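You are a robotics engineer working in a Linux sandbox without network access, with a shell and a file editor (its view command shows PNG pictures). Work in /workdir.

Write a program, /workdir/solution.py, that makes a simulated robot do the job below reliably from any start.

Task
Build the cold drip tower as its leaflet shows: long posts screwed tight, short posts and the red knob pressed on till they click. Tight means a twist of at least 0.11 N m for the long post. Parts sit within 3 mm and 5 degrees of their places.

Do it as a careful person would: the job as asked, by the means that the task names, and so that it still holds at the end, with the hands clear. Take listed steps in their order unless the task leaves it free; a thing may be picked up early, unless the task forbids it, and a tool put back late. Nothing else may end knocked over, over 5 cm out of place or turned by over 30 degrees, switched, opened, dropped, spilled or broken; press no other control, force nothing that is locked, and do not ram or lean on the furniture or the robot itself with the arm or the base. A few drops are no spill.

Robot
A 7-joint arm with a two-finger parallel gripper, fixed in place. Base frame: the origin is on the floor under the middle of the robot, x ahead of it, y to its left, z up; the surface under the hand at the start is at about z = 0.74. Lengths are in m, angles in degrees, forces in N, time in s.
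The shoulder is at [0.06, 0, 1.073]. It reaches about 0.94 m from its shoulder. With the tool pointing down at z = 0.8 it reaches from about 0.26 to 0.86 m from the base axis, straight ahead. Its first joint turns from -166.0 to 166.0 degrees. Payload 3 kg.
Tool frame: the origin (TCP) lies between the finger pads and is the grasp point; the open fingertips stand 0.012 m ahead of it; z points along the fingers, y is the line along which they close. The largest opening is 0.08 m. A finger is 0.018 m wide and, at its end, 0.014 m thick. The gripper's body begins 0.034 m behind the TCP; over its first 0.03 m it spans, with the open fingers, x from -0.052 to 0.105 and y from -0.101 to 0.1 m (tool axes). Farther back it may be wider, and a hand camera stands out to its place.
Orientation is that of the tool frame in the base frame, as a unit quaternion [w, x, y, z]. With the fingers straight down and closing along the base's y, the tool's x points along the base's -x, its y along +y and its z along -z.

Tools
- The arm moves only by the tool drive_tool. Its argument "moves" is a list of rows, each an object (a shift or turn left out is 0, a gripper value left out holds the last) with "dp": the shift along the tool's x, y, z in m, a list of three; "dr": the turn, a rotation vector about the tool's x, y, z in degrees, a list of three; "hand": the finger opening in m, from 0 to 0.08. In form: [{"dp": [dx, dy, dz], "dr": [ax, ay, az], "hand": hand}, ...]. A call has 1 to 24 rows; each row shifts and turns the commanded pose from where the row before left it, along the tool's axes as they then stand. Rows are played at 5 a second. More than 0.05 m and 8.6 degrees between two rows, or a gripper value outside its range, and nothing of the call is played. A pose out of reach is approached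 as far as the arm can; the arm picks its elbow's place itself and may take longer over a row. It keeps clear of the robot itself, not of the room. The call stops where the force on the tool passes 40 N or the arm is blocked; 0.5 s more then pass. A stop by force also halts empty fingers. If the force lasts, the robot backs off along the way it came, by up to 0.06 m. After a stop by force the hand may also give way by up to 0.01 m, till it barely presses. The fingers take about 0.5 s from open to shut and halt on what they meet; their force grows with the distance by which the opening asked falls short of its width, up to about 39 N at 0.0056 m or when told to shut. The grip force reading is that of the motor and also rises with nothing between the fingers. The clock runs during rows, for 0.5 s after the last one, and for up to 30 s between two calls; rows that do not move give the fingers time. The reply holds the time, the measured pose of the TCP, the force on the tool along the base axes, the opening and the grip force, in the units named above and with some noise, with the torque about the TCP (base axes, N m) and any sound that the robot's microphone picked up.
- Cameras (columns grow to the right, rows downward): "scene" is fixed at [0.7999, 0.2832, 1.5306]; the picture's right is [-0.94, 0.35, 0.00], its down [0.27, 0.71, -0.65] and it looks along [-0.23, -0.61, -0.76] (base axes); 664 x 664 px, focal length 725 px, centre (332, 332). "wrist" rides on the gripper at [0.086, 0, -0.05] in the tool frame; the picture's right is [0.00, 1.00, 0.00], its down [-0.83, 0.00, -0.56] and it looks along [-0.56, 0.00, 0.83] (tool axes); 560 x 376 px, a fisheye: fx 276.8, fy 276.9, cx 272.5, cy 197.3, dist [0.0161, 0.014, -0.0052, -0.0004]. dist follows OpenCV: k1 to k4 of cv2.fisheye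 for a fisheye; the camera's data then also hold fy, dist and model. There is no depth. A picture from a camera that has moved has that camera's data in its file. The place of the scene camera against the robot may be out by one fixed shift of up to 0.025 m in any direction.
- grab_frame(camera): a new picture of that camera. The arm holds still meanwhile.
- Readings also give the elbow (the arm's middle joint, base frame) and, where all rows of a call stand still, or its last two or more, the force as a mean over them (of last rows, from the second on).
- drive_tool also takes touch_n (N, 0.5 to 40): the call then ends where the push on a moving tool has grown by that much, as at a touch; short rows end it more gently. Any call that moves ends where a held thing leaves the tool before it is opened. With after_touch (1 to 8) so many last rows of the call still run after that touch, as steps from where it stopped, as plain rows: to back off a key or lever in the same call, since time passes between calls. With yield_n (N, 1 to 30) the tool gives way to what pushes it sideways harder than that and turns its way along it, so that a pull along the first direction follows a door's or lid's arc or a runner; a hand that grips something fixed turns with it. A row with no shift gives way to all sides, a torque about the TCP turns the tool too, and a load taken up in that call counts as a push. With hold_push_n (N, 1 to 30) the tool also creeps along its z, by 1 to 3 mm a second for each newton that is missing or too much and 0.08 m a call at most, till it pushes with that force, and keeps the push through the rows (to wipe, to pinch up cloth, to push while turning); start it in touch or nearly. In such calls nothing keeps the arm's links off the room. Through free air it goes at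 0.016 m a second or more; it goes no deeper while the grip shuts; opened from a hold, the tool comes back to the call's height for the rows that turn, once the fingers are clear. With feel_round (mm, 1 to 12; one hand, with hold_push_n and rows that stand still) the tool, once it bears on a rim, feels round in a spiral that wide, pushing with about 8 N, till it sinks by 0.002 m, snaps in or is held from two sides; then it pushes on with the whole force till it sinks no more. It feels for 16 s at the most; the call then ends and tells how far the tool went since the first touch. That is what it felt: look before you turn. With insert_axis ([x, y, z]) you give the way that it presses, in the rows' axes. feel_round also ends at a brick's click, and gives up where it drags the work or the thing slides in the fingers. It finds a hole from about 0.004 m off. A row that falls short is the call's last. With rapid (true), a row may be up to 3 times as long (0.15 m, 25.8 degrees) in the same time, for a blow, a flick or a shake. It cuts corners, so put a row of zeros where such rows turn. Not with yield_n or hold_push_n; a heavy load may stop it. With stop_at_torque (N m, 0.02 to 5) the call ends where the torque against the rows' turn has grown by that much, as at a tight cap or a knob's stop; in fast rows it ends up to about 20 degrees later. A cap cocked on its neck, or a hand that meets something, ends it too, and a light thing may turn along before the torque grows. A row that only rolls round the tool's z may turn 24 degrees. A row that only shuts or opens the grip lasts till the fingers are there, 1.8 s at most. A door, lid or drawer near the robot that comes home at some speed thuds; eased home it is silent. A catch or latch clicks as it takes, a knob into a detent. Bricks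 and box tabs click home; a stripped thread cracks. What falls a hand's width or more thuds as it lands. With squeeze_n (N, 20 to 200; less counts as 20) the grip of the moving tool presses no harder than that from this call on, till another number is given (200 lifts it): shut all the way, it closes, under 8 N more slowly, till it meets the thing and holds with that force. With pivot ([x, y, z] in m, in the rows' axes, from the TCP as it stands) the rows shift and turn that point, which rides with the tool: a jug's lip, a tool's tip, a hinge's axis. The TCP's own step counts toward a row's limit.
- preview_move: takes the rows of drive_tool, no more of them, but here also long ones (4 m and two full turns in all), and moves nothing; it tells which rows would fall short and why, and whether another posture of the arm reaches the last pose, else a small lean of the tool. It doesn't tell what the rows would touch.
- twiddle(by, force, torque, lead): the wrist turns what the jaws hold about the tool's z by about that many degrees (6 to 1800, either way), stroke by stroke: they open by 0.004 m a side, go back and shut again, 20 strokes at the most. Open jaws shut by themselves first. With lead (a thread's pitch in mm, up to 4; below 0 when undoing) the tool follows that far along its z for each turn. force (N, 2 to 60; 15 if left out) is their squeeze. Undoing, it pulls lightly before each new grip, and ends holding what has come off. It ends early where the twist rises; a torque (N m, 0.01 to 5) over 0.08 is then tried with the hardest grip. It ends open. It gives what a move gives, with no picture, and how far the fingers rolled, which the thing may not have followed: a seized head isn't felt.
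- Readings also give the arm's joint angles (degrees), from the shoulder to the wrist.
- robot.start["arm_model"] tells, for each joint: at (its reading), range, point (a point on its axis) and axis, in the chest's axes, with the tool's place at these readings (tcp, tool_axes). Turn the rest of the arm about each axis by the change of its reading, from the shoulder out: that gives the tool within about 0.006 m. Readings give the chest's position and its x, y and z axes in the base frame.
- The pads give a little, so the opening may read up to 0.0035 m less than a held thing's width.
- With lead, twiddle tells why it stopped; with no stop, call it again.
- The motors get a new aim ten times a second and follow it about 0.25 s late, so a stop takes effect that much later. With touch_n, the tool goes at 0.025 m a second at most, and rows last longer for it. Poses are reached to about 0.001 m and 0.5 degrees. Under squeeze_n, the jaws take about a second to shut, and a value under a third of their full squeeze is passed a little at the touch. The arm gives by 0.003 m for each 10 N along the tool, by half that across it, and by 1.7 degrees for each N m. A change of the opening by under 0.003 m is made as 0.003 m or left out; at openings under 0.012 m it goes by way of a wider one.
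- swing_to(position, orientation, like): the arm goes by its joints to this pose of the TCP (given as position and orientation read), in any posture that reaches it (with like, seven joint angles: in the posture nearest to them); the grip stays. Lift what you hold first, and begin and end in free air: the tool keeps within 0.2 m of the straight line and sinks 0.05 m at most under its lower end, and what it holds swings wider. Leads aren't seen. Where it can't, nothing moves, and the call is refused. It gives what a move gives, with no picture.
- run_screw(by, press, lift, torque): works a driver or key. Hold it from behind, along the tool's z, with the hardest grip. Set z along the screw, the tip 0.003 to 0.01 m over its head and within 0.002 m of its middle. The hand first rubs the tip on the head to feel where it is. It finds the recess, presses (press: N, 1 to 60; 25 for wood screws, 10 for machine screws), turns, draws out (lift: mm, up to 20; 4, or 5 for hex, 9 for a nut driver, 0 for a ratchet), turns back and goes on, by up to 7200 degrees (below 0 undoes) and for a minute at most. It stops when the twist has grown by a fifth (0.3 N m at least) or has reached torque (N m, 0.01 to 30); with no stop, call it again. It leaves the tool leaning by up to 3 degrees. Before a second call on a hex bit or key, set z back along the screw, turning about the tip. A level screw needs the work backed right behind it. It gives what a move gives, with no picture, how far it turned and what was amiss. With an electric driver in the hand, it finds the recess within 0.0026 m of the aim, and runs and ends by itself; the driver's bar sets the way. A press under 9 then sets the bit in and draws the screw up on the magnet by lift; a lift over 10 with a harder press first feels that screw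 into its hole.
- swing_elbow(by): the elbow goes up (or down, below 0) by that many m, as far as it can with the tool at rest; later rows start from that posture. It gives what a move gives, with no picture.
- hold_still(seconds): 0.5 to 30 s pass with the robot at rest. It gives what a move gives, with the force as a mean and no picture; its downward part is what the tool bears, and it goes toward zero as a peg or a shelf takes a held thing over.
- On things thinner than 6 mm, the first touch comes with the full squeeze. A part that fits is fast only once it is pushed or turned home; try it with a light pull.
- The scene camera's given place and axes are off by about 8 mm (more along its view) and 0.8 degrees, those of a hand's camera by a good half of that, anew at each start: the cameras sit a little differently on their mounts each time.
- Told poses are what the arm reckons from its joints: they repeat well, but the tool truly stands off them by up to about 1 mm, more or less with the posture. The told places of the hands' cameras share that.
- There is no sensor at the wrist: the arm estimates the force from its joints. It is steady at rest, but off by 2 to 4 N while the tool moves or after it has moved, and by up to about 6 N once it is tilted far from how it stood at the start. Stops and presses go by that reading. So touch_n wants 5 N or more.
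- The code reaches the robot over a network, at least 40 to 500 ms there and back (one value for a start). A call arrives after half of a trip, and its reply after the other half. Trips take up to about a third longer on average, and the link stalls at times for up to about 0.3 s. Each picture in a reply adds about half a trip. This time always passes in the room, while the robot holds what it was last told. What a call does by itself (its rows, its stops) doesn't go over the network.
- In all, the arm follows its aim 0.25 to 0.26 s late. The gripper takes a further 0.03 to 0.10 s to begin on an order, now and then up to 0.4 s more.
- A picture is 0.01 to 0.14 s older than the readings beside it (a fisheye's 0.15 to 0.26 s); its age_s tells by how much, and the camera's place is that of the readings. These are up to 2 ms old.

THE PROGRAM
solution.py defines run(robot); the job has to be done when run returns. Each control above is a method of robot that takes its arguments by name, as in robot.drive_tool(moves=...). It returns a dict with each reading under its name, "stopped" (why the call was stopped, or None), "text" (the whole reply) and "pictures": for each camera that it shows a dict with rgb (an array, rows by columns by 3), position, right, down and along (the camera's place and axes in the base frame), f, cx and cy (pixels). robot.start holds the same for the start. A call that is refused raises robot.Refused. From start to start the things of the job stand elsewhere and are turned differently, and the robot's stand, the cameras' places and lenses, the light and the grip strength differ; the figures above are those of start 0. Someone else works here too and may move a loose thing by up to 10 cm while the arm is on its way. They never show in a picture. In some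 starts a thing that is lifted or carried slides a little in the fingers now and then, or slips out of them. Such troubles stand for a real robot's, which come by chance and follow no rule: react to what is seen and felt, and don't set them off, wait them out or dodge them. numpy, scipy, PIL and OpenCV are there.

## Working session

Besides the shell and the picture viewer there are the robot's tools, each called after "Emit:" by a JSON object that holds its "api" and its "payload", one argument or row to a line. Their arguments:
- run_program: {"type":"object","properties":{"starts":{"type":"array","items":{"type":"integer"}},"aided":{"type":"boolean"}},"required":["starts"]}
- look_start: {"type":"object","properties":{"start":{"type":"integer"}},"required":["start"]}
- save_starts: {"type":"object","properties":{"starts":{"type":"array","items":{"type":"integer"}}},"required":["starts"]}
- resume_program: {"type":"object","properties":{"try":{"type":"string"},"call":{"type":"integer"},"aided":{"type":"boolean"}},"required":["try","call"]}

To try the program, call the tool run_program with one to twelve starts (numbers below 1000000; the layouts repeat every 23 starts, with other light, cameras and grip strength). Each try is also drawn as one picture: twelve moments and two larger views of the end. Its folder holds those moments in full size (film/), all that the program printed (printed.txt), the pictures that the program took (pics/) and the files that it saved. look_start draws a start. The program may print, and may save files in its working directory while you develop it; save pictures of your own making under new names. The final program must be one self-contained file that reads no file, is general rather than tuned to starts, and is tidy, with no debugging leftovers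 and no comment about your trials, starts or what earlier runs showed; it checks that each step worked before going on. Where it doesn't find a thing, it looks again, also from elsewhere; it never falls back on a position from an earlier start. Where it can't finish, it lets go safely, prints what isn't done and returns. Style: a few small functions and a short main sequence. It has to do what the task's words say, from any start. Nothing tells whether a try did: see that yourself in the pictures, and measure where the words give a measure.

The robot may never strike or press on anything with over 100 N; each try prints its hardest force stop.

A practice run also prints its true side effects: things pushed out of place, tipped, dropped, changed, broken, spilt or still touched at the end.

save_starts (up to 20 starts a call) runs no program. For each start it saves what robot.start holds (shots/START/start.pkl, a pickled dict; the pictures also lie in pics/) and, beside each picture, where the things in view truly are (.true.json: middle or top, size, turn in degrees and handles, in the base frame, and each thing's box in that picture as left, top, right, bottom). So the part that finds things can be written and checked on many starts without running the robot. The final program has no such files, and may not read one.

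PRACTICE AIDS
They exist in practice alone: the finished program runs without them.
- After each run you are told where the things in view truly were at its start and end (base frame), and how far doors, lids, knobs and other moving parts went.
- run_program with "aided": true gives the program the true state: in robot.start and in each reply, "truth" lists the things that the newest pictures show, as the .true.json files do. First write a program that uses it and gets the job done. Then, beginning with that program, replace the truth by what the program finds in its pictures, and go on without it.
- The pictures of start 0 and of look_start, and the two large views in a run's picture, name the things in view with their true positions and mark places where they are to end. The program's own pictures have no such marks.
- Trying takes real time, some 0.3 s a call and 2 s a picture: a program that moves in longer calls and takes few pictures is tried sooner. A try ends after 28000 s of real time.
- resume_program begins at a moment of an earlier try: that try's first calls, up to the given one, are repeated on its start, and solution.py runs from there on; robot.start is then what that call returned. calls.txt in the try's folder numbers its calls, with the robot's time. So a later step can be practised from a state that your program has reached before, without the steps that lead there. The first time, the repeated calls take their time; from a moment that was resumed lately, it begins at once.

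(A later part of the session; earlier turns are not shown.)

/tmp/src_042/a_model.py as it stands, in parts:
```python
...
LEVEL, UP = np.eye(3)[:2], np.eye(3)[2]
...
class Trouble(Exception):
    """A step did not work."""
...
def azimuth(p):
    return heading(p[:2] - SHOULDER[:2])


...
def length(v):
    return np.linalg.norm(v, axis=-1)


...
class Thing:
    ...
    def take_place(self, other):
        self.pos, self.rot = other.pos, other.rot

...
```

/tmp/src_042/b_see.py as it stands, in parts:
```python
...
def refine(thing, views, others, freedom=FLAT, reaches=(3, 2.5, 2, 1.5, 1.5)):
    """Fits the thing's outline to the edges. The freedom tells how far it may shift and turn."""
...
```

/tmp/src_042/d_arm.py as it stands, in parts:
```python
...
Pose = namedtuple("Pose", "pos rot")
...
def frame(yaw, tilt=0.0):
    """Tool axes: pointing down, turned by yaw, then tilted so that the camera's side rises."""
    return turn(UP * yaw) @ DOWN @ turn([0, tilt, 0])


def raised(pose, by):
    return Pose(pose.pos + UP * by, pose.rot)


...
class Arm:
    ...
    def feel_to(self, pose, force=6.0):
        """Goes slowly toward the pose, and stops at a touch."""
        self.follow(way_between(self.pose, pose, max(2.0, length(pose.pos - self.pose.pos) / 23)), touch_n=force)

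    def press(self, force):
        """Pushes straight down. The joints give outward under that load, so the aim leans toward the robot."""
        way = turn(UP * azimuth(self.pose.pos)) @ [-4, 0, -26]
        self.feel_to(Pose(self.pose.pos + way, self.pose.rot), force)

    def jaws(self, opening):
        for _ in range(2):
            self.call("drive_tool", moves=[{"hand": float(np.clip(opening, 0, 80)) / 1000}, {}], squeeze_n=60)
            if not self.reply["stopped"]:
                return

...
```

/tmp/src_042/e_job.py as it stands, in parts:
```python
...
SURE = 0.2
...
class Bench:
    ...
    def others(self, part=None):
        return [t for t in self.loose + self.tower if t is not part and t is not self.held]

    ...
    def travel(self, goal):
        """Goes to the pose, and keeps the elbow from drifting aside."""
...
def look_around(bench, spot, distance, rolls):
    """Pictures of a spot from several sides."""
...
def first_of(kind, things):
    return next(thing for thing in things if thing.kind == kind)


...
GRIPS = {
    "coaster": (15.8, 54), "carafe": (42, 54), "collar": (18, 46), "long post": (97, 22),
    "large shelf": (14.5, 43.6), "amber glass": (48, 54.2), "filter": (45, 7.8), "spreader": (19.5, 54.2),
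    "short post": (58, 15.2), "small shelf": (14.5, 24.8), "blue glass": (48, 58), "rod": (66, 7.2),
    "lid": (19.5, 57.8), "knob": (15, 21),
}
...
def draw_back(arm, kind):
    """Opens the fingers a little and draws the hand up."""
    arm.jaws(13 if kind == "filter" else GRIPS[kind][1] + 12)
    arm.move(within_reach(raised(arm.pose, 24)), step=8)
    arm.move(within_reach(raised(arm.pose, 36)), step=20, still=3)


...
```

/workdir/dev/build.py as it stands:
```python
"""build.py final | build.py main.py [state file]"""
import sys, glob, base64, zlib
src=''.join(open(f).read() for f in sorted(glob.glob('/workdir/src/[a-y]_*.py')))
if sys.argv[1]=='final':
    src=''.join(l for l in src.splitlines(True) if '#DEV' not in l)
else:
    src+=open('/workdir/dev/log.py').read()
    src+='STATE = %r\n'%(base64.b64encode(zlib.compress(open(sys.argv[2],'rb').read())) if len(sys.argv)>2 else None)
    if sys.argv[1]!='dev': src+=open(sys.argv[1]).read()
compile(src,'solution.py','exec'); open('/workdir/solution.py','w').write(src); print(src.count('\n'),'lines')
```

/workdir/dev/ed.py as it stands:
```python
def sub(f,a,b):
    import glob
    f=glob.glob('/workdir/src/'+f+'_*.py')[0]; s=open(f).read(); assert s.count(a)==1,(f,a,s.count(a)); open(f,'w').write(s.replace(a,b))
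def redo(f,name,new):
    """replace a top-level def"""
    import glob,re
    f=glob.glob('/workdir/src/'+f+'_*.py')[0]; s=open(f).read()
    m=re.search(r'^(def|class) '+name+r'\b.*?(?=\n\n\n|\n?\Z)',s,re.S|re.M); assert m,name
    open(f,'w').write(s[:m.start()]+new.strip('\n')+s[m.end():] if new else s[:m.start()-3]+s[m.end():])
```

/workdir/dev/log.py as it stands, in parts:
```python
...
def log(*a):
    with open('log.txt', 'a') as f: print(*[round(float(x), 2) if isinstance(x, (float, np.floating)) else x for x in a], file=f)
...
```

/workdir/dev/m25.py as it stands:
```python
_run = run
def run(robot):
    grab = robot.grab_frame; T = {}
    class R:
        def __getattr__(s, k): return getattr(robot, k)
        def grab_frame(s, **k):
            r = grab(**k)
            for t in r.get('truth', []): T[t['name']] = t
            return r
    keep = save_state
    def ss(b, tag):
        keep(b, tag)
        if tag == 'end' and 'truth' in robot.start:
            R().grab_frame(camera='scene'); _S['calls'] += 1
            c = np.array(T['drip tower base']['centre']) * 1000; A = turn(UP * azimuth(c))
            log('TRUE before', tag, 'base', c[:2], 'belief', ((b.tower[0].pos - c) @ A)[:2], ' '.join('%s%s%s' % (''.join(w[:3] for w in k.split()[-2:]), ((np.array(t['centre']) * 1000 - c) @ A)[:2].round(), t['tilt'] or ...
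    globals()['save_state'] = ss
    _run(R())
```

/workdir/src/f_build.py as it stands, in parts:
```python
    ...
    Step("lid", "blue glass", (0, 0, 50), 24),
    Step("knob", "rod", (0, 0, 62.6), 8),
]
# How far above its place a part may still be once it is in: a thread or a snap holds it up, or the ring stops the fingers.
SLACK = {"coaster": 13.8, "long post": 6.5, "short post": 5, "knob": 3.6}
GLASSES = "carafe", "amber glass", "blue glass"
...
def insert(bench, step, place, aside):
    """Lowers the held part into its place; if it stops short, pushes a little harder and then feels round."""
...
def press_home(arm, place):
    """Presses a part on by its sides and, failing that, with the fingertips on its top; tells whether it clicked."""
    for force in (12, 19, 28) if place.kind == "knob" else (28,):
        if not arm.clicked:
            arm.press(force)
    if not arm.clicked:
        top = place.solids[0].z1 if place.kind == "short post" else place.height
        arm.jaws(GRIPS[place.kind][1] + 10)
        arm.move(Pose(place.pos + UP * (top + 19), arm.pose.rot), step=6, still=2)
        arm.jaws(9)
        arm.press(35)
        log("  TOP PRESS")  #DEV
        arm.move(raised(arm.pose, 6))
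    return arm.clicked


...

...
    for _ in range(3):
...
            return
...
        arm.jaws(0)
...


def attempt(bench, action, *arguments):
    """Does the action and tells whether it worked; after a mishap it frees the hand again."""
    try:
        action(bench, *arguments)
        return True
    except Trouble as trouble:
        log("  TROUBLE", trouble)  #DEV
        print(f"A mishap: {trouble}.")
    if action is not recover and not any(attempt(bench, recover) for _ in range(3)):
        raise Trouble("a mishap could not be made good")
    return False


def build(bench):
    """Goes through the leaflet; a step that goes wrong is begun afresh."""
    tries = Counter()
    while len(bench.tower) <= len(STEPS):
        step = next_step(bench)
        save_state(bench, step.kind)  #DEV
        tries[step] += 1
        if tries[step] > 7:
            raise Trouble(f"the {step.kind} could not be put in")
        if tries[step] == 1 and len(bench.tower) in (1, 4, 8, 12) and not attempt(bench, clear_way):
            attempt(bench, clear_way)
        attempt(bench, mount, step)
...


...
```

```bash
cd /workdir && grep -n "def refine" -A32 src/b_see.py && python - <<'E'
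import sys; sys.path.insert(0,'dev')
from ed import *
sub('f','''def attempt(bench, action''','''def true_up(bench):
    """The parts' play adds up toward the top. If the lid or the knob stands aside, eases them over the middle by the knob."""
    arm, (shelf, lid, knob) = bench.arm, (first_of(kind, bench.tower) for kind in ("large shelf", "lid", "knob"))
    for _ in range(3):
        views = look_around(bench, lid.pos - UP * 25, 200, (150, -60, 45))
        log("  base", refine(bench.tower[0], views, bench.others(bench.tower[0]), (2, 2, 0.5, 0.01, 0.01, 1), (5, 4, 3, 2, 2)).thing.pos)  #DEV
        for part in (shelf, lid, knob):
            fit = refine(part, views, bench.others(part), (2, 2, 0.5, 0.01, 0.01, 1), (5, 4, 3, 2, 2))
            log("  true", part.kind, fit.score, fit.thing.pos, fit.thing.pos - part.pos)  #DEV
            part.take_place(fit.thing if fit.score > SURE else part)
        if max(length((part.pos - shelf.pos)[:2]) for part in (lid, knob)) < 1.8:
            return
        log("  EASE")  #DEV
        pose = Pose(knob.pos + UP * GRIPS["knob"][0], frame(azimuth(knob.pos) + 45))
        bench.travel(raised(pose, 30))
        arm.feel_to(pose)
        arm.jaws(0)
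        arm.feel_to(Pose(arm.pose.pos + (shelf.pos - pose.pos) * [1, 1, 0], pose.rot))
        draw_back(arm, "knob")


def attempt(bench, action''')
sub('f','''        attempt(bench, mount, step)
''','''        attempt(bench, mount, step)
    attempt(bench, true_up)
''')
E
python dev/build.py dev/m25.py runs/034_start417/s414.st
```

```text
169:def refine(thing, views, others, freedom=FLAT, reaches=(3, 2.5, 2, 1.5, 1.5)):
170-    """Fits the thing's outline to the edges. The freedom tells how far it may shift and turn."""
171-    moved = np.zeros(6)
172-    for reach in reaches:
173-        rows = np.vstack([edge_rows(thing, view, others, reach) for view in views] + [np.zeros((0, 8))])
174-        if not len(rows):
175-            return Fit(thing, 0.0, 0)
176-        slopes, offsets, clear = rows[:, :6], rows[:, 6], rows[:, 7]
177-        step = solve(slopes, offsets, clear, freedom, moved, 0.35 * reach)
178-        thing, moved = thing.nudged(step), moved + step
179-    return Fit(thing, float(np.mean(clear * np.exp(-(offsets - slopes @ step) ** 2))), len(rows))
180-
181-
182-# ---------------------------------------------------------------- the camera's mounting
183-
184-def match_features(views):
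185-    """Pairs of rays to the same spot: the two views' numbers and the two rays in the camera's axes."""
186-    sift, found, pairs = cv2.SIFT_create(contrastThreshold=0.015), [], []
187-    for view in views:
188-        spots, marks = sift.detectAndCompute(cv2.cvtColor(view.rgb, cv2.COLOR_RGB2GRAY), None)
189-        uv = np.array([spot.pt for spot in spots]) - 0.25
190-        keep = sample(view.open_area, uv) > 0.99
191-        found.append((view.rays(uv[keep]), marks[keep]))
192-    for i, j in combinations(range(len(views)), 2):
193-        for near in cv2.BFMatcher().knnMatch(found[i][1], found[j][1], k=2):
194-            if len(near) == 2 and near[0].distance < 0.75 * near[1].distance:
195-                pairs.append(np.r_[i, j, found[i][0][near[0].queryIdx], found[j][0][near[0].trainIdx]])
196-    return np.array(pairs)
197-
198-
199-def intersect(views, pairs, error):
200-    """Where the paired rays meet, by how many pixels they miss, and whether they meet plausibly."""
201-    axes = np.array([view.axes for view in views])
1911 lines
```

Emit:
{"api": "resume_program", "payload": {
  "try": "034_start417",
  "call": 414,
  "aided": true
}}

```text
start 417: the program ran to its end; ended at 1141 s after 25 calls; force stops 0; side effects: none; picture: runs/043_start417/film.png
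truly, at the start (base frame, m): drip tower base middle [0.674, 0.191, 0.758], turned 14.0 degrees; cork coaster middle [0.622, 0.364, 0.744], turned -102.0 degrees; glass carafe middle [0.503, 0.151, 0.77], turned -118.0 degrees; carafe collar middle [0.417, 0.349, 0.748], turned 90.0 degrees; large shelf middle [0.652, -0.01, 0.75], turned 7.0 degrees; amber grounds glass middle [0.627, 0.498, 0.768], turned 21.0 degrees; filter disc middle [0.58, 0.583, 0.761], turned 136.0 degrees; spreader dish middle [0.523, 0.29, 0.747], turned -166.0 degrees; small shelf middle [0.734, 0.368, 0.745], turned -95.0 degrees; blue water glass middle [0.535, 0.382, 0.768], turned 24.0 degrees; valve rod middle [0.569, -0.123, 0.781], turned -100.0 degrees; water glass lid middle [0.751, -0.131, 0.747], turned -96.0 degrees; long post middle [0.799, 0.056, 0.799], turned 77.0 degrees; long post middle [0.799, 0.014, 0.799], turned 109.0 degrees; long post middle [0.864, 0.039, 0.799], turned 126.0 degrees; long post middle [0.782, -0.052, 0.799], turned 70.0 degrees
truly, at the end (base frame, m): drip tower base middle [0.674, 0.191, 0.758], turned 14.0 degrees; cork coaster middle [0.674, 0.19, 0.766], turned -163.0 degrees; glass carafe middle [0.674, 0.19, 0.8], turned -75.0 degrees; large shelf middle [0.674, 0.19, 0.878], turned 104.0 degrees; amber grounds glass middle [0.673, 0.191, 0.885], turned -9.0 degrees; spreader dish middle [0.673, 0.191, 0.915], turned 149.0 degrees; small shelf middle [0.675, 0.189, 0.946], turned 14.0 degrees; blue water glass middle [0.674, 0.19, 0.963], turned 24.0 degrees; water glass lid middle [0.674, 0.19, 0.992], turned -67.0 degrees; long post middle [0.637, 0.129, 0.822], turned 112.0 degrees; long post middle [0.612, 0.228, 0.822], turned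 98.0 degrees; long post middle [0.736, 0.154, 0.822], turned 140.0 degrees; long post middle [0.711, 0.253, 0.822], turned 104.0 degrees; short post middle [0.634, 0.214, 0.916], turned -180.0 degrees; short post middle [0.65, 0.15, 0.916], turned 136.0 degrees; short post middle [0.714, 0.166, 0.916], turned 12.0 degrees
The tower is built.
```

```bash
cd /workdir && cat runs/043*/log.txt | cut -c1-260
```

```text
    #416 t1086 swing {'by': 0.3} [ 699.7  184.9 1076.3] F [2.0, -0.2, 0.3] w 32.9  
    view 0
    view 1
    view 2
  base [672.9 190.3 739.9]
  true large shelf 0.56 [673.  190.3 866.7] [-1.   0.8 -0.3]
  true lid 0.55 [675.6 188.8 984.7] [ 1.3 -1.8 -0.3]
  true knob 0.57 [ 675.6  189.3 1002.6] [ 1.7 -0.5  1.6]
  EASE
    #425 t1109 drive {'moves': 15, 'touch_n': 6.0} [ 675.3  189.6 1017.3] F [0.9, -1.2, 0.0] w 32.9  
    #426 t1110 drive {'moves': 2} [ 675.3  189.6 1017.4] F [0.8, -0.9, 0.3] w 21.1  
    #427 t1112 drive {'moves': 2, 'touch_n': 6.0} [ 672.3  190.2 1017.4] F [1.5, -1.1, 0.3] w 21.1  
    #428 t1113 drive {'moves': 2} [ 672.3  190.1 1017.4] F [1.3, -1.0, 0.2] w 33.1  
    view 3
    view 4
    view 5
  base [673.  190.4 740. ]
  true large shelf 0.53 [673.1 190.4 866.6] [ 0.1  0.1 -0.1]
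  true lid 0.6 [673.1 189.7 984.6] [-2.5  0.9 -0.1]
  true knob 0.6 [ 672.7  190.3 1002.7] [-2.9  1.   0.1]
== STATE call 437 end real 90
TRUE before end base [674. 191.] belief [-0.5 -1.4] corcoa[-0. -1.] glacar[-0. -1.] larshe[-0. -1.] grogla[-1.  0.] sprdis[-1.  0.] smashe[ 0. -2.] watgla[-0. -1.] valrod[-1. -1.] glalid[-0. -1.]
```

```bash
cd /workdir && python - <<'E'
import sys; sys.path.insert(0,'dev')
from ed import *
sub('f','(0, 0, 62.6), 8)','(0, 0, 63), 8)')
sub('f','"knob": 3.6}','"knob": 3.5}')
sub('f','''    for force in (12, 19, 28) if place.kind == "knob" else (28,):
        if not arm.clicked:
            arm.press(force)
''','''    if not arm.clicked:
        arm.press(28)
''')
redo('f','true_up','''
def true_up(bench):
    """The parts' play adds up toward the top. If the lid or the knob stands aside, eases them over the middle by the knob."""
    arm, (base, lid, knob) = bench.arm, (first_of(kind, bench.tower) for kind in ("base", "lid", "knob"))
    for _ in range(3):
        views = look_around(bench, lid.pos - UP * 25, 200, (150, -60, 45))
        for part in (base, lid, knob):
            fit = refine(part, views, bench.others(part), (2, 2, 0.5, 0.01, 0.01, 1), (5, 4, 3, 2, 2))
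            log("  true", part.kind, fit.score, fit.thing.pos, fit.thing.pos - part.pos)  #DEV
            if fit.score < SURE:
                raise Trouble(f"the {part.kind} is not to be seen in its place")
            part.take_place(fit.thing)
        if max(length((part.pos - base.pos)[:2]) for part in (lid, knob)) < 1.8:
            return
        log("  EASE")  #DEV
        pose = Pose(knob.pos + UP * GRIPS["knob"][0], frame(azimuth(knob.pos) + 45))
        bench.travel(raised(pose, 30))
        arm.feel_to(pose)
        arm.jaws(0)
        arm.feel_to(Pose(arm.pose.pos + (base.pos - pose.pos) * [1, 1, 0], pose.rot))
        draw_back(arm, "knob")
''')
E
python dev/build.py dev
```

```text
1893 lines
```

Emit:
{"api": "run_program", "payload": {
  "starts": [416,418,419,420,421,422]
}}

```text
start 416: the program ran to its end; ended at 1282 s after 502 calls; force stops 0; side effects: none; picture: runs/044_start416/film.png
truly, at the start (base frame, m): drip tower base middle [0.741, 0.22, 0.758], turned -155.0 degrees; cork coaster middle [0.571, 0.263, 0.744], turned 116.0 degrees; glass carafe middle [0.582, 0.577, 0.77], turned 124.0 degrees; carafe collar middle [0.582, 0.345, 0.748], turned -83.0 degrees; large shelf middle [0.68, 0.02, 0.75], turned -95.0 degrees; amber grounds glass middle [0.699, 0.614, 0.768], turned -17.0 degrees; filter disc middle [0.447, 0.371, 0.761], turned 0.0 degrees; spreader dish middle [0.74, 0.514, 0.747], turned -152.0 degrees; small shelf middle [0.798, 0.386, 0.745], turned -92.0 degrees; blue water glass middle [0.686, 0.402, 0.768], turned 146.0 degrees; valve rod middle [0.629, -0.103, 0.781], turned -70.0 degrees; water glass lid middle [0.61, -0.22, 0.747], turned -42.0 degrees; long post middle [0.811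, 0.071, 0.799], turned 117.0 degrees; long post middle [0.778, -0.037, 0.799], turned 85.0 degrees; long post middle [0.857, -0.026, 0.799], turned 86.0 degrees; long post middle [0.784, 0.007, 0.799], turned 73.0 degrees
truly, at the end (base frame, m): drip tower base middle [0.74, 0.22, 0.758], turned -156.0 degrees; cork coaster middle [0.741, 0.22, 0.766], turned 111.0 degrees; glass carafe middle [0.742, 0.22, 0.8], turned 89.0 degrees; carafe collar middle [0.742, 0.219, 0.831], turned -105.0 degrees; large shelf middle [0.74, 0.22, 0.878], turned -155.0 degrees; amber grounds glass middle [0.739, 0.22, 0.885], turned 160.0 degrees; spreader dish middle [0.739, 0.22, 0.915], turned 90.0 degrees; small shelf middle [0.74, 0.22, 0.946], turned 25.0 degrees; blue water glass middle [0.741, 0.219, 0.963], turned 106.0 degrees; water glass lid middle [0.741, 0.219, 0.992], turned -12.0 degrees; long post middle [0.766, 0.287, 0.822], turned 135.0 degrees; long post middle [0.808, 0.194, 0.822], turned 119.0 degrees; long post middle [0.673, 0.245, 0.822], turned 132.0 degrees; long post middle [0.715, 0.152, 0.822], turned 73.0 degrees; short post middle [0.696, 0.236, 0.916], turned 2.0 degrees; short post middle [0.756, 0.264, 0.916], turned 143.0 degrees
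The tower is built.

start 418: the program ran to its end; ended at 1114 s after 457 calls; force stops 0; side effects: none; picture: runs/044_start418/film.png
truly, at the start (base frame, m): drip tower base middle [0.714, 0.151, 0.758], turned -167.0 degrees; cork coaster middle [0.42, 0.29, 0.744], turned 64.0 degrees; glass carafe middle [0.466, 0.183, 0.77], turned 39.0 degrees; carafe collar middle [0.442, 0.384, 0.748], turned -32.0 degrees; large shelf middle [0.637, -0.022, 0.75], turned -81.0 degrees; amber grounds glass middle [0.578, 0.253, 0.768], turned -79.0 degrees; filter disc middle [0.551, 0.164, 0.761], turned 152.0 degrees; spreader dish middle [0.701, 0.497, 0.747], turned 63.0 degrees; small shelf middle [0.677, 0.347, 0.745], turned 102.0 degrees; blue water glass middle [0.569, 0.463, 0.768], turned -8.0 degrees; valve rod middle [0.676, -0.155, 0.781], turned -112.0 degrees; water glass lid middle [0.672, -0.262, 0.747], turned 143.0 degrees; long post middle [0.795, 0.036, 0.799], turned 113.0 degrees; long post middle [0.827, -0.017, 0.799], turned 86.0 degrees; long post middle [0.83, -0.092, 0.799], turned 79.0 degrees; long post middle [0.758, -0.206, 0.799], turned 56.0 degrees
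truly, at the end (base frame, m): drip tower base middle [0.713, 0.15, 0.758], turned -167.0 degrees; cork coaster middle [0.713, 0.15, 0.766], turned 32.0 degrees; glass carafe middle [0.713, 0.15, 0.8], turned 25.0 degrees; large shelf middle [0.714, 0.15, 0.878], turned -167.0 degrees; amber grounds glass middle [0.713, 0.149, 0.885], turned -127.0 degrees; spreader dish middle [0.713, 0.149, 0.915], turned 64.0 degrees; small shelf middle [0.714, 0.15, 0.946], turned 103.0 degrees; blue water glass middle [0.713, 0.15, 0.963], turned -58.0 degrees; water glass lid middle [0.712, 0.15, 0.992], turned -174.0 degrees; long post middle [0.774, 0.112, 0.822], turned 131.0 degrees; long post middle [0.674, 0.089, 0.822], turned 74.0 degrees; long post middle [0.652, 0.189, 0.822], turned 111.0 degrees; short post middle [0.689, 0.111, 0.916], turned 79.0 degrees; short post middle [0.753, 0.125, 0.916], turned -143.0 degrees; short post middle [0.674, 0.175, 0.916], turned 8.0 degrees; valve knob middle [0.713, 0.15, 1.01], turned -120.0 degrees
A mishap: a part has slipped from the fingers.
The tower is built.

start 419: the program ran to its end; ended at 1185 s after 526 calls; force stops 0; side effects: none; picture: runs/044_start419/film.png
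truly, at the start (base frame, m): drip tower base middle [0.65, 0.213, 0.758], turned -79.0 degrees; cork coaster middle [0.661, 0.615, 0.744], turned 160.0 degrees; glass carafe middle [0.682, 0.489, 0.77], turned -125.0 degrees; carafe collar middle [0.493, 0.412, 0.748], turned -5.0 degrees; large shelf middle [0.715, 0.023, 0.75], turned -85.0 degrees; amber grounds glass middle [0.527, 0.611, 0.768], turned 101.0 degrees; filter disc middle [0.794, 0.236, 0.761], turned -39.0 degrees; spreader dish middle [0.45, 0.322, 0.747], turned -42.0 degrees; small shelf middle [0.789, 0.425, 0.745], turned -167.0 degrees; blue water glass middle [0.594, 0.366, 0.768], turned -5.0 degrees; valve rod middle [0.737, -0.141, 0.781], turned -102.0 degrees; water glass lid middle [0.491, 0.154, 0.747], turned 102.0 degrees; long post middle [0.864, 0.065, 0.799], turned 84.0 degrees; long post middle [0.82, 0.122, 0.799], turned 58.0 degrees; long post middle [0.875, -0.03, 0.799], turned 86.0 degrees; long post middle [0.842, -0.076, 0.799], turned 83.0 degrees
truly, at the end (base frame, m): drip tower base middle [0.65, 0.214, 0.758], turned -79.0 degrees; cork coaster middle [0.651, 0.214, 0.766], turned 71.0 degrees; glass carafe middle [0.65, 0.214, 0.8], turned -145.0 degrees; large shelf middle [0.649, 0.213, 0.878], turned -79.0 degrees; amber grounds glass middle [0.649, 0.212, 0.885], turned 65.0 degrees; spreader dish middle [0.649, 0.212, 0.915], turned -62.0 degrees; small shelf middle [0.649, 0.212, 0.946], turned -169.0 degrees; blue water glass middle [0.649, 0.213, 0.963], turned 125.0 degrees; water glass lid middle [0.648, 0.213, 0.992], turned 113.0 degrees; long post middle [0.61, 0.154, 0.822], turned 104.0 degrees; long post middle [0.59, 0.254, 0.822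], turned 56.0 degrees; long post middle [0.691, 0.273, 0.822], turned 117.0 degrees; short post middle [0.611, 0.239, 0.916], turned -27.0 degrees; short post middle [0.623, 0.174, 0.916], turned 95.0 degrees; short post middle [0.676, 0.251, 0.916], turned 85.0 degrees; valve knob middle [0.648, 0.212, 1.01], turned -51.0 degrees
The tower is built.

start 420: the program ran to its end; ended at 1233 s after 496 calls; force stops 0; side effects: none; picture: runs/044_start420/film.png
truly, at the start (base frame, m): drip tower base middle [0.678, 0.115, 0.758], turned -79.0 degrees; cork coaster middle [0.457, 0.134, 0.744], turned 85.0 degrees; glass carafe middle [0.688, 0.383, 0.77], turned -70.0 degrees; carafe collar middle [0.526, 0.318, 0.748], turned -42.0 degrees; large shelf middle [0.695, -0.108, 0.75], turned -175.0 degrees; amber grounds glass middle [0.417, 0.278, 0.768], turned 133.0 degrees; filter disc middle [0.613, 0.321, 0.761], turned -93.0 degrees; spreader dish middle [0.815, 0.424, 0.747], turned -161.0 degrees; small shelf middle [0.808, 0.281, 0.745], turned -86.0 degrees; blue water glass middle [0.707, 0.265, 0.768], turned 10.0 degrees; valve rod middle [0.621, -0.233, 0.781], turned -108.0 degrees; water glass lid middle [0.484, 0.022, 0.747], turned -130.0 degrees; long post middle [0.831, -0.028, 0.799], turned 95.0 degrees; long post middle [0.884, -0.084, 0.799], turned 110.0 degrees; long post middle [0.868, -0.129, 0.799], turned 125.0 degrees; long post middle [0.707, -0.258, 0.799], turned 93.0 degrees
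truly, at the end (base frame, m): drip tower base middle [0.676, 0.115, 0.758], turned -78.0 degrees; cork coaster middle [0.676, 0.114, 0.766], turned 81.0 degrees; glass carafe middle [0.677, 0.114, 0.8], turned -89.0 degrees; large shelf middle [0.676, 0.114, 0.878], turned -168.0 degrees; amber grounds glass middle [0.675, 0.113, 0.885], turned 100.0 degrees; spreader dish middle [0.675, 0.114, 0.915], turned 90.0 degrees; small shelf middle [0.676, 0.113, 0.946], turned -168.0 degrees; blue water glass middle [0.675, 0.113, 0.963], turned 111.0 degrees; water glass lid middle [0.675, 0.114, 0.992], turned -119.0 degrees; long post middle [0.616, 0.154, 0.822], turned 76.0 degrees; long post middle [0.636, 0.054, 0.822], turned 155.0 degrees; long post middle [0.716, 0.175, 0.822], turned 141.0 degrees; short post middle [0.637, 0.14, 0.916], turned 1.0 degrees; short post middle [0.701, 0.153, 0.916], turned 106.0 degrees; short post middle [0.65, 0.075, 0.916], turned 119.0 degrees; valve knob middle [0.675, 0.114, 1.01], turned -118.0 degrees
The tower is built.

start 421: the program ran to its end; ended at 1132 s after 491 calls; force stops 1, the hardest at 77 N; side effects: none; picture: runs/044_start421/film.png
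truly, at the start (base frame, m): drip tower base middle [0.636, 0.171, 0.758], turned -77.0 degrees; cork coaster middle [0.477, 0.433, 0.744], turned -91.0 degrees; glass carafe middle [0.77, 0.259, 0.77], turned -20.0 degrees; carafe collar middle [0.395, 0.483, 0.748], turned -139.0 degrees; large shelf middle [0.632, -0.033, 0.75], turned -95.0 degrees; amber grounds glass middle [0.628, 0.322, 0.768], turned -114.0 degrees; filter disc middle [0.456, 0.265, 0.761], turned -18.0 degrees; spreader dish middle [0.775, 0.517, 0.747], turned 84.0 degrees; small shelf middle [0.74, 0.387, 0.745], turned 65.0 degrees; blue water glass middle [0.563, 0.433, 0.768], turned -22.0 degrees; valve rod middle [0.599, -0.151, 0.781], turned -110.0 degrees; water glass lid middle [0.85, -0.148, 0.747], turned 156.0 degrees; long post middle [0.767, 0.108, 0.799], turned 67.0 degrees; long post middle [0.839, 0.032, 0.799], turned 92.0 degrees; long post middle [0.806, -0.045, 0.799], turned 121.0 degrees; long post middle [0.724, -0.187, 0.799], turned 78.0 degrees
truly, at the end (base frame, m): drip tower base middle [0.636, 0.17, 0.758], turned -77.0 degrees; cork coaster middle [0.636, 0.17, 0.766], turned -166.0 degrees; glass carafe middle [0.635, 0.171, 0.8], turned 8.0 degrees; large shelf middle [0.636, 0.17, 0.878], turned -77.0 degrees; amber grounds glass middle [0.636, 0.17, 0.885], turned 5.0 degrees; spreader dish middle [0.637, 0.17, 0.915], turned -94.0 degrees; small shelf middle [0.637, 0.17, 0.946], turned 103.0 degrees; blue water glass middle [0.636, 0.17, 0.963], turned -23.0 degrees; water glass lid middle [0.636, 0.17, 0.992], turned -175.0 degrees; long post middle [0.574, 0.208, 0.822], turned 70.0 degrees; long post middle [0.697, 0.133, 0.822], turned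 98.0 degrees; long post middle [0.598, 0.109, 0.822], turned 135.0 degrees; long post middle [0.673, 0.232, 0.822], turned 122.0 degrees; short post middle [0.596, 0.195, 0.916], turned -5.0 degrees; short post middle [0.611, 0.131, 0.916], turned 101.0 degrees; short post middle [0.676, 0.146, 0.916], turned 177.0 degrees
A mishap: a part has slipped from the fingers.
The tower is built.

start 422: the program ran to its end; ended at 1266 s after 557 calls; force stops 0; side effects: none; picture: runs/044_start422/film.png
truly, at the start (base frame, m): drip tower base middle [0.714, 0.143, 0.758], turned 93.0 degrees; cork coaster middle [0.779, 0.432, 0.744], turned -169.0 degrees; glass carafe middle [0.474, 0.22, 0.77], turned -116.0 degrees; carafe collar middle [0.458, 0.431, 0.748], turned 146.0 degrees; large shelf middle [0.701, -0.093, 0.75], turned -88.0 degrees; amber grounds glass middle [0.648, 0.264, 0.768], turned 4.0 degrees; filter disc middle [0.694, 0.4, 0.761], turned 48.0 degrees; spreader dish middle [0.665, 0.494, 0.747], turned -62.0 degrees; small shelf middle [0.516, 0.097, 0.745], turned 9.0 degrees; blue water glass middle [0.76, 0.318, 0.768], turned 36.0 degrees; valve rod middle [0.664, -0.243, 0.781], turned -107.0 degrees; water glass lid middle [0.451, -0.16, 0.747], turned 47.0 degrees; long post middle [0.833, -0.031, 0.799], turned 61.0 degrees; long post middle [0.801, 0.029, 0.799], turned 71.0 degrees; long post middle [0.942, -0.022, 0.799], turned 80.0 degrees; long post middle [0.845, -0.188, 0.799], turned 97.0 degrees
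truly, at the end (base frame, m): drip tower base middle [0.714, 0.143, 0.758], turned 93.0 degrees; cork coaster middle [0.714, 0.143, 0.766], turned -76.0 degrees; glass carafe middle [0.714, 0.143, 0.8], turned -128.0 degrees; large shelf middle [0.714, 0.143, 0.878], turned -87.0 degrees; amber grounds glass middle [0.714, 0.144, 0.885], turned 112.0 degrees; spreader dish middle [0.715, 0.144, 0.915], turned -92.0 degrees; small shelf middle [0.715, 0.144, 0.946], turned 93.0 degrees; blue water glass middle [0.714, 0.144, 0.963], turned 69.0 degrees; water glass lid middle [0.713, 0.143, 0.992], turned 79.0 degrees; long post middle [0.665, 0.09, 0.822], turned 67.0 degrees; long post middle [0.66, 0.191, 0.822], turned 80.0 degrees; long post middle [0.762, 0.197, 0.822], turned -1.0 degrees; long post middle [0.767, 0.095, 0.822], turned 120.0 degrees; short post middle [0.683, 0.109, 0.916], turned 82.0 degrees; short post middle [0.68, 0.175, 0.916], turned 17.0 degrees; short post middle [0.749, 0.112, 0.916], turned -154.0 degrees
A mishap: a part has slipped from the fingers.
The tower is built.
```

```bash
cd /workdir && grep -n -i -B14 -A8 "passed\|force limit\|over 40\|stop by force" runs/044_start421/log.txt | cut -c1-220 | head -70; for r in runs/044*; do echo "${r##*_}: $(grep -c EASE $r/log.txt) ease, $(grep -c FELT $r/log.txt) felt, $(grep -c 'TOP PRESS' $r/log.txt) top, $(grep -c DOUBT $r/log.txt) doubt; $(grep TROUBLE $r/log.txt | tr '\n' ' ')"; done
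```

```text
344-    #307 t801 swing {'by': 0.3} [498.6 -80.5 936.5] F [1.2, 4.2, 0.8] w 79.8  
345-    view 86
346-    #311 t808 swing {'by': 0.3} [581.9 -32.1 936.3] F [0.6, 1.8, -0.1] w 79.8  
347-    view 87
348-  AGAIN short post [(0, 0.67, array([520., -19., 778.]), 0)]
349-== STATE call 313 short post real 695
350-take short post [ -2.4 460.8 798.   45.3   5.6  -5.7] 46.13
351-    #316 t819 swing {'by': 0.3} [520.7 -19.  858.2] F [1.0, 2.5, -0.3] w 79.8  
352-    #318 t821 drive {'moves': 2} [520.3 -18.7 858.1] F [0.9, 2.3, -1.2] w 37.0  
353-    view 88
354-  seen 0.76 [ 0.1  0.1 -0. ]
355-    #321 t825 drive {'moves': 10, 'touch_n': 7} [520.9 -19.5 798.2] F [1.5, 1.3, 0.8] w 37.0  
356-    view 89
357-  at [ 0.3 -0.6  0.2] 0.77 [0.  0.1 0. ]
358:    #323 t826 drive {'moves': 2} [521.5 -19.1 799.5] F [0.0, 0.4, 2.9] w 14.8  stopped in row 1: the force on the tool passed its limit at 77 N (the readings are from after the stop); the commanded pose is now the me
359-    #324 t827 drive {'moves': 2} [521.4 -19.1 799.4] F [0.9, -0.1, 0.3] w 15.1  
360-    view 90
361-  shut 0.6 [ 0.6 -1.2  0.1]
362-bring [ 13.6 567.  936.4  42.7   5.9  -5.2] 12.13
363-    view 91
364-  grip 0.49 0.5 0.47 [-0.1  0.  -0.1]
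365-  tower 0.5 [0.3 0. ] 0.28
366-    #330 t838 drive {'moves': 14, 'touch_n': 6} [612.  132.4 937.8] F [2.3, 1.7, 1.2] w 15.1  stopped in row 12: the force on the tool changed by as much as was asked; the commanded pose now lies on the row's line, a
start416: 2 ease, 0 felt, 0 top, 0 doubt; 
start418: 0 ease, 0 felt, 0 top, 0 doubt;   TROUBLE a part has slipped from the fingers 
start419: 1 ease, 0 felt, 0 top, 0 doubt; 
start420: 0 ease, 0 felt, 0 top, 0 doubt; 
start421: 1 ease, 0 felt, 0 top, 0 doubt;   TROUBLE a part has slipped from the fingers 
start422: 1 ease, 0 felt, 0 top, 0 doubt;   TROUBLE a part has slipped from the fingers 
```

```bash
cd /workdir && sed -n 322,344p runs/044_start421/log.txt | cut -c1-200; echo; grep -H "passed its limit" runs/0[234]*/log.txt | grep -v "^runs/03[5-9]" | cut -c1-170; echo; grep -B12 -A3 "passed its limit" runs/034_start411/log.txt | cut -c1-170; ls dev/m*.py | tail -8
```

```text
  down [ 0.1 -0.4  2. ]
    #285 t769 drive {'moves': 14, 'touch_n': 28} [596.2 196.4 935.5] F [0.8, 1.7, 1.0] w 15.7 SNAP stopped in row 9: the force on the tool changed by as much as was asked; the commanded pose now lies 
    #286 t770 drive {'moves': 2} [596.2 196.3 935.3] F [1.3, 0.9, 0.9] w 26.9  
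    view 81
  tower 0.56 [-0. -0.] -0.22
  placed 0.41 [ 0.2  0.2 -0. ] 0.52
== STATE call 289 short post real 670
take short post [ -2.2 459.2 798.   45.3   5.6  -5.7] 45.81
    #292 t781 drive {'moves': 2} [518.9 -17.5 857.3] F [1.1, 1.7, -0.4] w 36.7  
    view 82
  seen 0.77 [ 0.2  0.1 -0. ]
    #295 t785 drive {'moves': 10, 'touch_n': 7} [519.4 -18.1 799. ] F [1.5, 2.2, 1.2] w 36.7  
    view 83
  at [ 0.4 -0.3  1. ] 0.78 [0.5 0.2 0.1]
    #297 t786 drive {'moves': 2} [519.4 -18.1 799. ] F [1.5, 2.2, 1.0] w 15.4  
    view 84
  shut 0.48 [0.4 0.4 0.1]
    #299 t788 drive {'moves': 4} [519.3 -18.2 843.4] F [0.1, 1.5, -1.4] w 0.0  stopped in row 4: the held thing left the tool; the commanded pose is now the measured one
  TROUBLE a part has slipped from the fingers
    #300 t789 drive {'moves': 2} [519.4 -18.2 843.6] F [-0.3, 1.7, -1.4] w 26.9  
    #303 t793 drive {'moves': 2} [519.1 -18.2 903.1] F [0.7, 0.6, -1.5] w 79.8  
    view 85
    #307 t801 swing {'by': 0.3} [498.6 -80.5 936.5] F [1.2, 4.2, 0.8] w 79.8  

runs/020_start1/log.txt:    #51 t119 drive {'moves': 2} [404.6  71.3 782.4] F [-1.5, -0.9, 0.8] w 53.4  stopped in row 2: the force on the tool passed its limit at 40 N (
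runs/020_start102/log.txt:    #46 t107 drive {'moves': 24} [895.   98.9 834. ] F [0.4, -1.1, 0.7] w 27.3  stopped in row 24: the force on the tool passed its limit at 75 
runs/020_start102/log.txt:  TROUBLE the arm did not get through (stopped in row 24: the force on the tool passed its limit at 75 N (the readings are from after the stop);
runs/020_start102/log.txt:    #105 t197 drive {'moves': 23} [894.1  95.6 835.1] F [1.8, -0.4, 1.9] w 58.0  stopped in row 21: the force on the tool passed its limit at 70
runs/020_start102/log.txt:  TROUBLE the arm did not get through (stopped in row 21: the force on the tool passed its limit at 70 N (the readings are from after the stop);
runs/020_start102/log.txt:    #108 t204 drive {'moves': 14} [894.   97.  834.2] F [-2.4, 0.3, 3.7] w 66.0  stopped in row 12: the force on the tool passed its limit at 74
runs/020_start102/log.txt:  TROUBLE the arm did not get through (stopped in row 12: the force on the tool passed its limit at 74 N (the readings are from after the stop);
runs/020_start102/log.txt:    #192 t608 drive {'moves': 14} [893.6  95.6 834.7] F [-2.6, 0.9, 2.0] w 42.1  stopped in row 12: the force on the tool passed its limit at 61
runs/020_start102/log.txt:  TROUBLE the arm did not get through (stopped in row 12: the force on the tool passed its limit at 61 N (the readings are from after the stop);
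runs/020_start102/log.txt:    #293 t776 drive {'moves': 24} [892.8  93.8 835. ] F [-0.5, 0.0, -0.2] w 66.3  stopped in row 22: the force on the tool passed its limit at 7
runs/020_start102/log.txt:  TROUBLE the arm did not get through (stopped in row 22: the force on the tool passed its limit at 70 N (the readings are from after the stop);
runs/020_start102/log.txt:    #297 t784 drive {'moves': 2} [895.1  98.4 827.7] F [-1.3, -0.5, 2.3] w 74.4  stopped in row 2: the force on the tool passed its limit at 70 
runs/020_start102/log.txt:  TROUBLE the arm did not get through (stopped in row 2: the force on the tool passed its limit at 70 N (the readings are from after the stop); 
runs/020_start102/log.txt:    #444 t1024 drive {'moves': 24} [894.3  95.7 837.7] F [-1.3, -1.3, 0.0] w 19.0  stopped in row 24: the force on the tool passed its limit at 
runs/020_start102/log.txt:  TROUBLE the arm did not get through (stopped in row 24: the force on the tool passed its limit at 40 N (the readings are from after the stop);
runs/020_start102/log.txt:    #447 t1030 drive {'moves': 14} [893.5  97.1 828. ] F [0.6, -0.5, -1.5] w 29.9  stopped in row 13: the force on the tool passed its limit at 
runs/020_start102/log.txt:  TROUBLE the arm did not get through (stopped in row 13: the force on the tool passed its limit at 82 N (the readings are from after the stop);
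runs/020_start102/log.txt:    #450 t1036 drive {'moves': 14} [893.5  95.3 830.3] F [-0.1, -1.7, 0.0] w 38.0  stopped in row 12: the force on the tool passed its limit at 
runs/020_start102/log.txt:  TROUBLE the arm did not get through (stopped in row 12: the force on the tool passed its limit at 81 N (the readings are from after the stop);
runs/020_start102/log.txt:    #453 t1042 drive {'moves': 15} [893.7  95.7 830.8] F [0.6, 1.0, -2.2] w 46.0  stopped in row 14: the force on the tool passed its limit at 4
runs/020_start102/log.txt:  TROUBLE the arm did not get through (stopped in row 14: the force on the tool passed its limit at 43 N (the readings are from after the stop);
runs/020_start102/log.txt:    #456 t1048 drive {'moves': 15} [893.   96.1 827.7] F [1.0, -0.2, -1.6] w 54.1  stopped in row 14: the force on the tool passed its limit at 
runs/020_start102/log.txt:  TROUBLE the arm did not get through (stopped in row 14: the force on the tool passed its limit at 40 N (the readings are from after the stop);
runs/020_start12/log.txt:    #361 t1081 drive {'moves': 23} [874.8 128.  869.1] F [-0.1, 2.3, -1.3] w 80.0  stopped in row 21: the force on the tool passed its limit at 4
runs/020_start12/log.txt:  TROUBLE the arm did not get through (stopped in row 21: the force on the tool passed its limit at 41 N (the readings are from after the stop); 
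runs/020_start12/log.txt:    #364 t1087 drive {'moves': 14} [875.1 129.9 847.9] F [-1.4, 1.4, -0.2] w 80.0  stopped in row 13: the force on the tool passed its limit at 6
runs/020_start12/log.txt:  TROUBLE the arm did not get through (stopped in row 13: the force on the tool passed its limit at 62 N (the readings are from after the stop); 
runs/020_start12/log.txt:    #367 t1094 drive {'moves': 15} [875.3 128.7 837.6] F [-2.7, 0.2, 0.0] w 80.0  stopped in row 14: the force on the tool passed its limit at 40
runs/020_start12/log.txt:  TROUBLE the arm did not get through (stopped in row 14: the force on the tool passed its limit at 40 N (the readings are from after the stop); 
runs/020_start12/log.txt:    #414 t1216 drive {'moves': 18} [712.2 218.9 911.2] F [-2.7, 0.8, 4.2] w 79.7  stopped in row 16: the force on the tool passed its limit at 53
runs/020_start12/log.txt:  TROUBLE the arm did not get through (stopped in row 16: the force on the tool passed its limit at 53 N (the readings are from after the stop); 
runs/027_start17/log.txt:    #117 t289 drive {'moves': 24} [ 471.4 -102.7  823.8] F [5.3, 0.4, -1.3] w 56.6  stopped in row 24: the force on the tool passed its limit at 
runs/027_start17/log.txt:  TROUBLE the arm did not get through (stopped in row 24: the force on the tool passed its limit at 92 N (the readings are from after the stop); 
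runs/027_start19/log.txt:    #295 t606 drive {'moves': 24} [ 417.5 -228.3  793.5] F [-1.1, 0.5, 5.2] w 56.9  stopped in row 17: the force on the tool passed its limit at 
runs/027_start19/log.txt:  TROUBLE the arm did not get through (stopped in row 17: the force on the tool passed its limit at 49 N (the readings are from after the stop); 
runs/030_start234/log.txt:    #266 t731 drive {'moves': 2} [434.4 -35.9 798.8] F [-1.4, 0.9, 3.6] w 14.9  stopped in row 1: the force on the tool passed its limit at 56 N
runs/031_start302/log.txt:    #253 t750 drive {'moves': 2} [436.4  87.1 798.8] F [-1.0, 0.0, 0.0] w 14.8  stopped in row 1: the force on the tool passed its limit at 44 N
runs/034_start411/log.txt:    #327 t885 drive {'moves': 2} [457.2  -8.8 798.7] F [0.4, -1.9, 0.8] w 19.7  stopped in row 1: the force on the tool passed its limit at 79 N
runs/034_start412/log.txt:    #357 t915 drive {'moves': 2} [ 396.4 -203.3  798.6] F [-1.3, -1.6, 0.1] w 15.1  stopped in row 1: the force on the tool passed its limit at 
runs/044_start421/log.txt:    #323 t826 drive {'moves': 2} [521.5 -19.1 799.5] F [0.0, 0.4, 2.9] w 14.8  stopped in row 1: the force on the tool passed its limit at 77 N 

    #316 t867 drive {'moves': 2} [638.  249.9 934.8] F [-0.5, -0.1, 0.0] w 27.6  
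    view 91
  tower 0.8 [-0.1  0.3] 0.16
  placed 0.75 [-0.   0.4 -0.1] 0.32
== STATE call 319 short post real 739
take short post [ -1.4 396.7 798.   45.    0.   -0. ] 42.76
    #322 t880 drive {'moves': 2} [457.3  -9.6 858.2] F [-1.1, 0.7, 1.7] w 37.7  
    view 92
  seen 0.82 [ 0.3  0.4 -0. ]
    #325 t884 drive {'moves': 10, 'touch_n': 7} [456.5  -9.  798.3] F [-0.4, 0.6, 0.3] w 37.7  
    view 93
  at [-0.3  0.2  0.3] 0.77 [-0.2  0.1 -0. ]
    #327 t885 drive {'moves': 2} [457.2  -8.8 798.7] F [0.4, -1.9, 0.8] w 19.7  stopped in row 1: the force on the tool passed its limit at 79 N (the readings are from af
    #328 t886 drive {'moves': 2} [457.1  -8.8 798.7] F [0.2, -1.9, 0.6] w 14.9  
    view 94
  shut 0.7 [-0.4  0.9 -0. ]
dev/m21.py
dev/m22.py
dev/m23.py
dev/m24.py
dev/m25.py
dev/m26.py
dev/m27.py
dev/mont.py
```

```bash
cd /workdir && cat dev/m26.py; echo -----; cat dev/m27.py; for r in runs/03[5-9]*; do echo "== $r"; grep -v "^    " $r/log.txt | tail -22 | cut -c1-150; done; awk '/^# 323 /,/^# 324 /' runs/044_start421/full.txt | cut -c1-300
```

```text
def cycles(arm, name, n, rng, sq=60, to=0.0):
    home, res, jumps = arm.pose, [], []
    for i in range(n):
        at = home.rot.T @ (arm.pose.pos - home.pos)
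        d = np.clip(-at, -1.5, 1.5) * [1, 0.4, 1] + rng.uniform(-0.8, 0.8, 3) * [1, 1, 0.4]
        arm.call("drive_tool", moves=[{"hand": 0.028}, {"dp": (d / 1000).tolist(), "dr": turn_between(arm.pose.rot, home.rot).tolist()}, {}], squeeze_n=sq)
        p = arm.pose.pos
        arm.call("drive_tool", moves=[{"hand": to}], squeeze_n=sq)
        s = arm.reply['stopped'] or ''
        if s: res.append(s[s.find(' at '):][4:9])
        elif not 13 < arm.width < 17: print('lost', arm.width); return False
        jumps.append(arm.pose.pos[2] - p[2])
    print(name, len(jumps), res, np.sort(jumps)[::-1][:10], round(_tm.time() - _S['t0']))
    arm.jaws(30); arm.move(home, step=3, still=2); return True
def run(robot):
    arm = Arm(robot); rng = np.random.default_rng(3); home = arm.pose
    for name, dz, rv, kw in [('tilt2.5', 0, [0, 2.5, 0], {}), ('tilt5', 0, [0, 5, 0], {}), ('higher', 5, [0, 0, 0], {}), ('sq200', 0, [0, 0, 0], dict(sq=200)), ('to13', 0, [0, 0, 0], dict(to=0.0135, sq=200)), ('sq20', 0, [0, 0, 0], dict(sq=20))]:
        arm.move(Pose(home.pos + UP * dz, home.rot @ turn(rv)), step=3, still=2)
        if not cycles(arm, name, 160, rng, **kw): break
-----
def run(robot):
    bench = Bench(robot); load_state(bench, STATE); arm = bench.arm; step = next_step(bench)
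    fetch(bench, 'rod'); glass = first_of('blue glass', bench.tower); last = None
    for off in [(0, 0), (0.8, 0), (1.6, 0), (-0.8, 0), (2.4, 0), (-1.6, 0), (0.8, 1), (0.8, -1), (0.8, 2), (0.8, -2), (3.2, 0), (-2.4, 0), (0, 0), (0.8, 0), (0, 0), (0.8, 0), None]:
        place, aside = aim(bench, step); R = arm.pose.rot
        if last: print(last[0], 'down %.1f' % last[2], 'F', last[3], 'glass moved', ((glass.pos - last[1]) @ R)[:2], 'grip', bench.grip.pos)
        if off is None: break
        g0 = glass.pos.copy(); place = place.at(place.pos + R @ np.r_[off, 0])
        arm.move(raised(bench.tool_for(place), step.depth + 8), step=4)
        arm.feel_to(Pose(arm.pose.pos + place.pos - bench.carried().pos - UP * 8, arm.pose.rot), 6)
        last = off, g0, arm.pose.pos[2], np.array(arm.reply['wrist_force']) @ R
        arm.look(); arm.move(raised(arm.pose, 60), step=8)
== runs/035_start411
== runs/036_start411
== runs/037_start411
== runs/038_start411
== runs/039_start411
# 323 drive_tool {'moves': 2} 
 time_s: 826.1
position: [0.5215, -0.0191, 0.7995]
orientation: [-0.063, -0.363, 0.929, -0.024]
wrist_force: [0.0, 0.4, 2.9]
mean force: [-0.81, 2.21, 10.25]
moment: [-0.16, -0.01, -0.09]
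grip_width: 0.0148
finger_force: 30.8
joint angles: [13.2, 19.9, -13.6, 140.0, -1.3, 26.4, -41.4]
elbow: [0.243, 0.023, 1.3429]
joints allow a turn about the tool's z of: [200.0, -210.0]
chest position: [-0.0002, -0.0, 1.0731]
chest axes: [[1.0, 0.0, 0.0001], [0.0, 1.0, 0.0], [-0.0001, 0.0, 1.0]]
stops so far: 1, the hardest at 77 N
stopped in row 1: the force on the tool passed its limit at 77 N (the readings are from after the stop); the commanded pose is now the measured one
# 324 drive_tool {'moves': 2} 
```

```bash
cd /workdir && for r in runs/03[5-9]*; do echo "== $r"; cat $r/printed.txt | cut -c1-170; done; python - <<'E'
import re,glob,numpy as np,collections
# for every shut on a part: mean force in the reply, z jump
D=collections.defaultdict(list)
for f in sorted(glob.glob('/workdir/runs/0[234]*/log.txt')):
    if int(f.split('/')[-2][:3])<26: continue
    s=open(f).read()
    for m in re.finditer(r"take ([a-z ]+) \[(?:(?!take ).)*?touch_n': 7\} \[([^\]]*)\][^\n]*\n    view \d+\n  at [^\n]*\n    #(\d+) t\d+ drive \{'moves': 2\} \[([^\]]*)\] F \[([^\]]*)\] w ([\d.]+)([^\n]*)",s,re.S):
        a,b=(np.array(m[i].split(),float) for i in (2,4))
        D[m[1]].append((np.linalg.norm(b-a),'passed' in m[7],f.split('/')[-2],m[3]))
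for k,v in D.items():
    j=np.array([x[0] for x in v]); print(k,len(v),sum(x[1] for x in v),np.sort(j)[::-1][:10].round(1))
E
```

```text
== runs/035_start411
1.2/14.9 at 79 N  1.3/14.9 1.4/14.9 1.3/15.4 1.3/15.4 1.3/15.4 1.3/15.1 1.5/15.1 1.4/15.1 1.3/15.1 1.3/15.1 1.4/15.1 1.3/15.1 1.3/15.1 1.4/14.9 1.4/14.9 1.4/15.1 1.3/14.9
== runs/036_start411
{'soft': ['47 N '], 'now': [], 'stage': ['494 N', '40 N ']}
== runs/037_start411
now 240 ['24 40 N '] [8.0, 12.5, -7.7, 155.5, 7.3, 12.1, -50.1] 168
lower 247 ['15 40 N ', '6: 40 N '] [5.9, 14.2, -5.4, 155.3, 6.4, 10.6, -49.4] 338
tilt 240 [] [23.3, 17.0, -19.5, 144.4, -13.9, 37.4, -27.1] 534
lost
far 64 [] [7.1, 19.8, -11.1, 142.0, 9.8, 18.9, -56.3] 604
== runs/038_start411
now 160 ['40 N ', '40 N ', '40 N '] [1.3 1.1 1.  0.9 0.8 0.7 0.5 0.5 0.5 0.4] 332
tilt10 160 [] [0.8 0.4 0.3 0.3 0.3 0.2 0.2 0.2 0.1 0.1] 673
lost 0.0
== runs/039_start411
tilt2.5 160 ['41 N '] [1.5 1.1 0.9 0.9 0.9 0.7 0.6 0.5 0.5 0.4] 333
tilt5 160 [] [0.7 0.3 0.2 0.2 0.2 0.1 0.1 0.1 0.1 0.1] 667
lost 0.0
coaster 53 0 [0.9 0.5 0.5 0.5 0.5 0.4 0.3 0.2 0.2 0.2]
carafe 47 0 [1.1 0.9 0.8 0.6 0.6 0.6 0.5 0.5 0.5 0.4]
collar 64 0 [0.7 0.6 0.5 0.5 0.5 0.4 0.4 0.4 0.4 0.3]
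long post 266 0 [1.1 1.  0.9 0.9 0.9 0.8 0.8 0.8 0.8 0.8]
large shelf 45 0 [1.1 1.1 0.8 0.6 0.5 0.4 0.4 0.4 0.4 0.4]
amber glass 51 0 [0.8 0.7 0.6 0.6 0.5 0.4 0.2 0.2 0.2 0.2]
filter 55 0 [0.8 0.7 0.6 0.4 0.4 0.3 0.3 0.3 0.3 0.3]
spreader 77 0 [0.7 0.6 0.6 0.6 0.6 0.6 0.5 0.5 0.5 0.5]
short post 198 5 [1.5 1.4 1.4 1.3 1.2 1.2 1.1 1.1 1.  0.9]
small shelf 69 0 [2.4 1.3 0.6 0.6 0.4 0.4 0.4 0.4 0.4 0.3]
blue glass 56 0 [1.  0.8 0.7 0.5 0.5 0.5 0.5 0.4 0.4 0.4]
rod 56 0 [1.2 0.7 0.5 0.5 0.4 0.3 0.3 0.3 0.2 0.2]
lid 69 0 [1.  0.9 0.8 0.7 0.7 0.6 0.6 0.5 0.5 0.5]
knob 60 0 [0.9 0.6 0.5 0.5 0.4 0.3 0.3 0.3 0.2 0.2]
```

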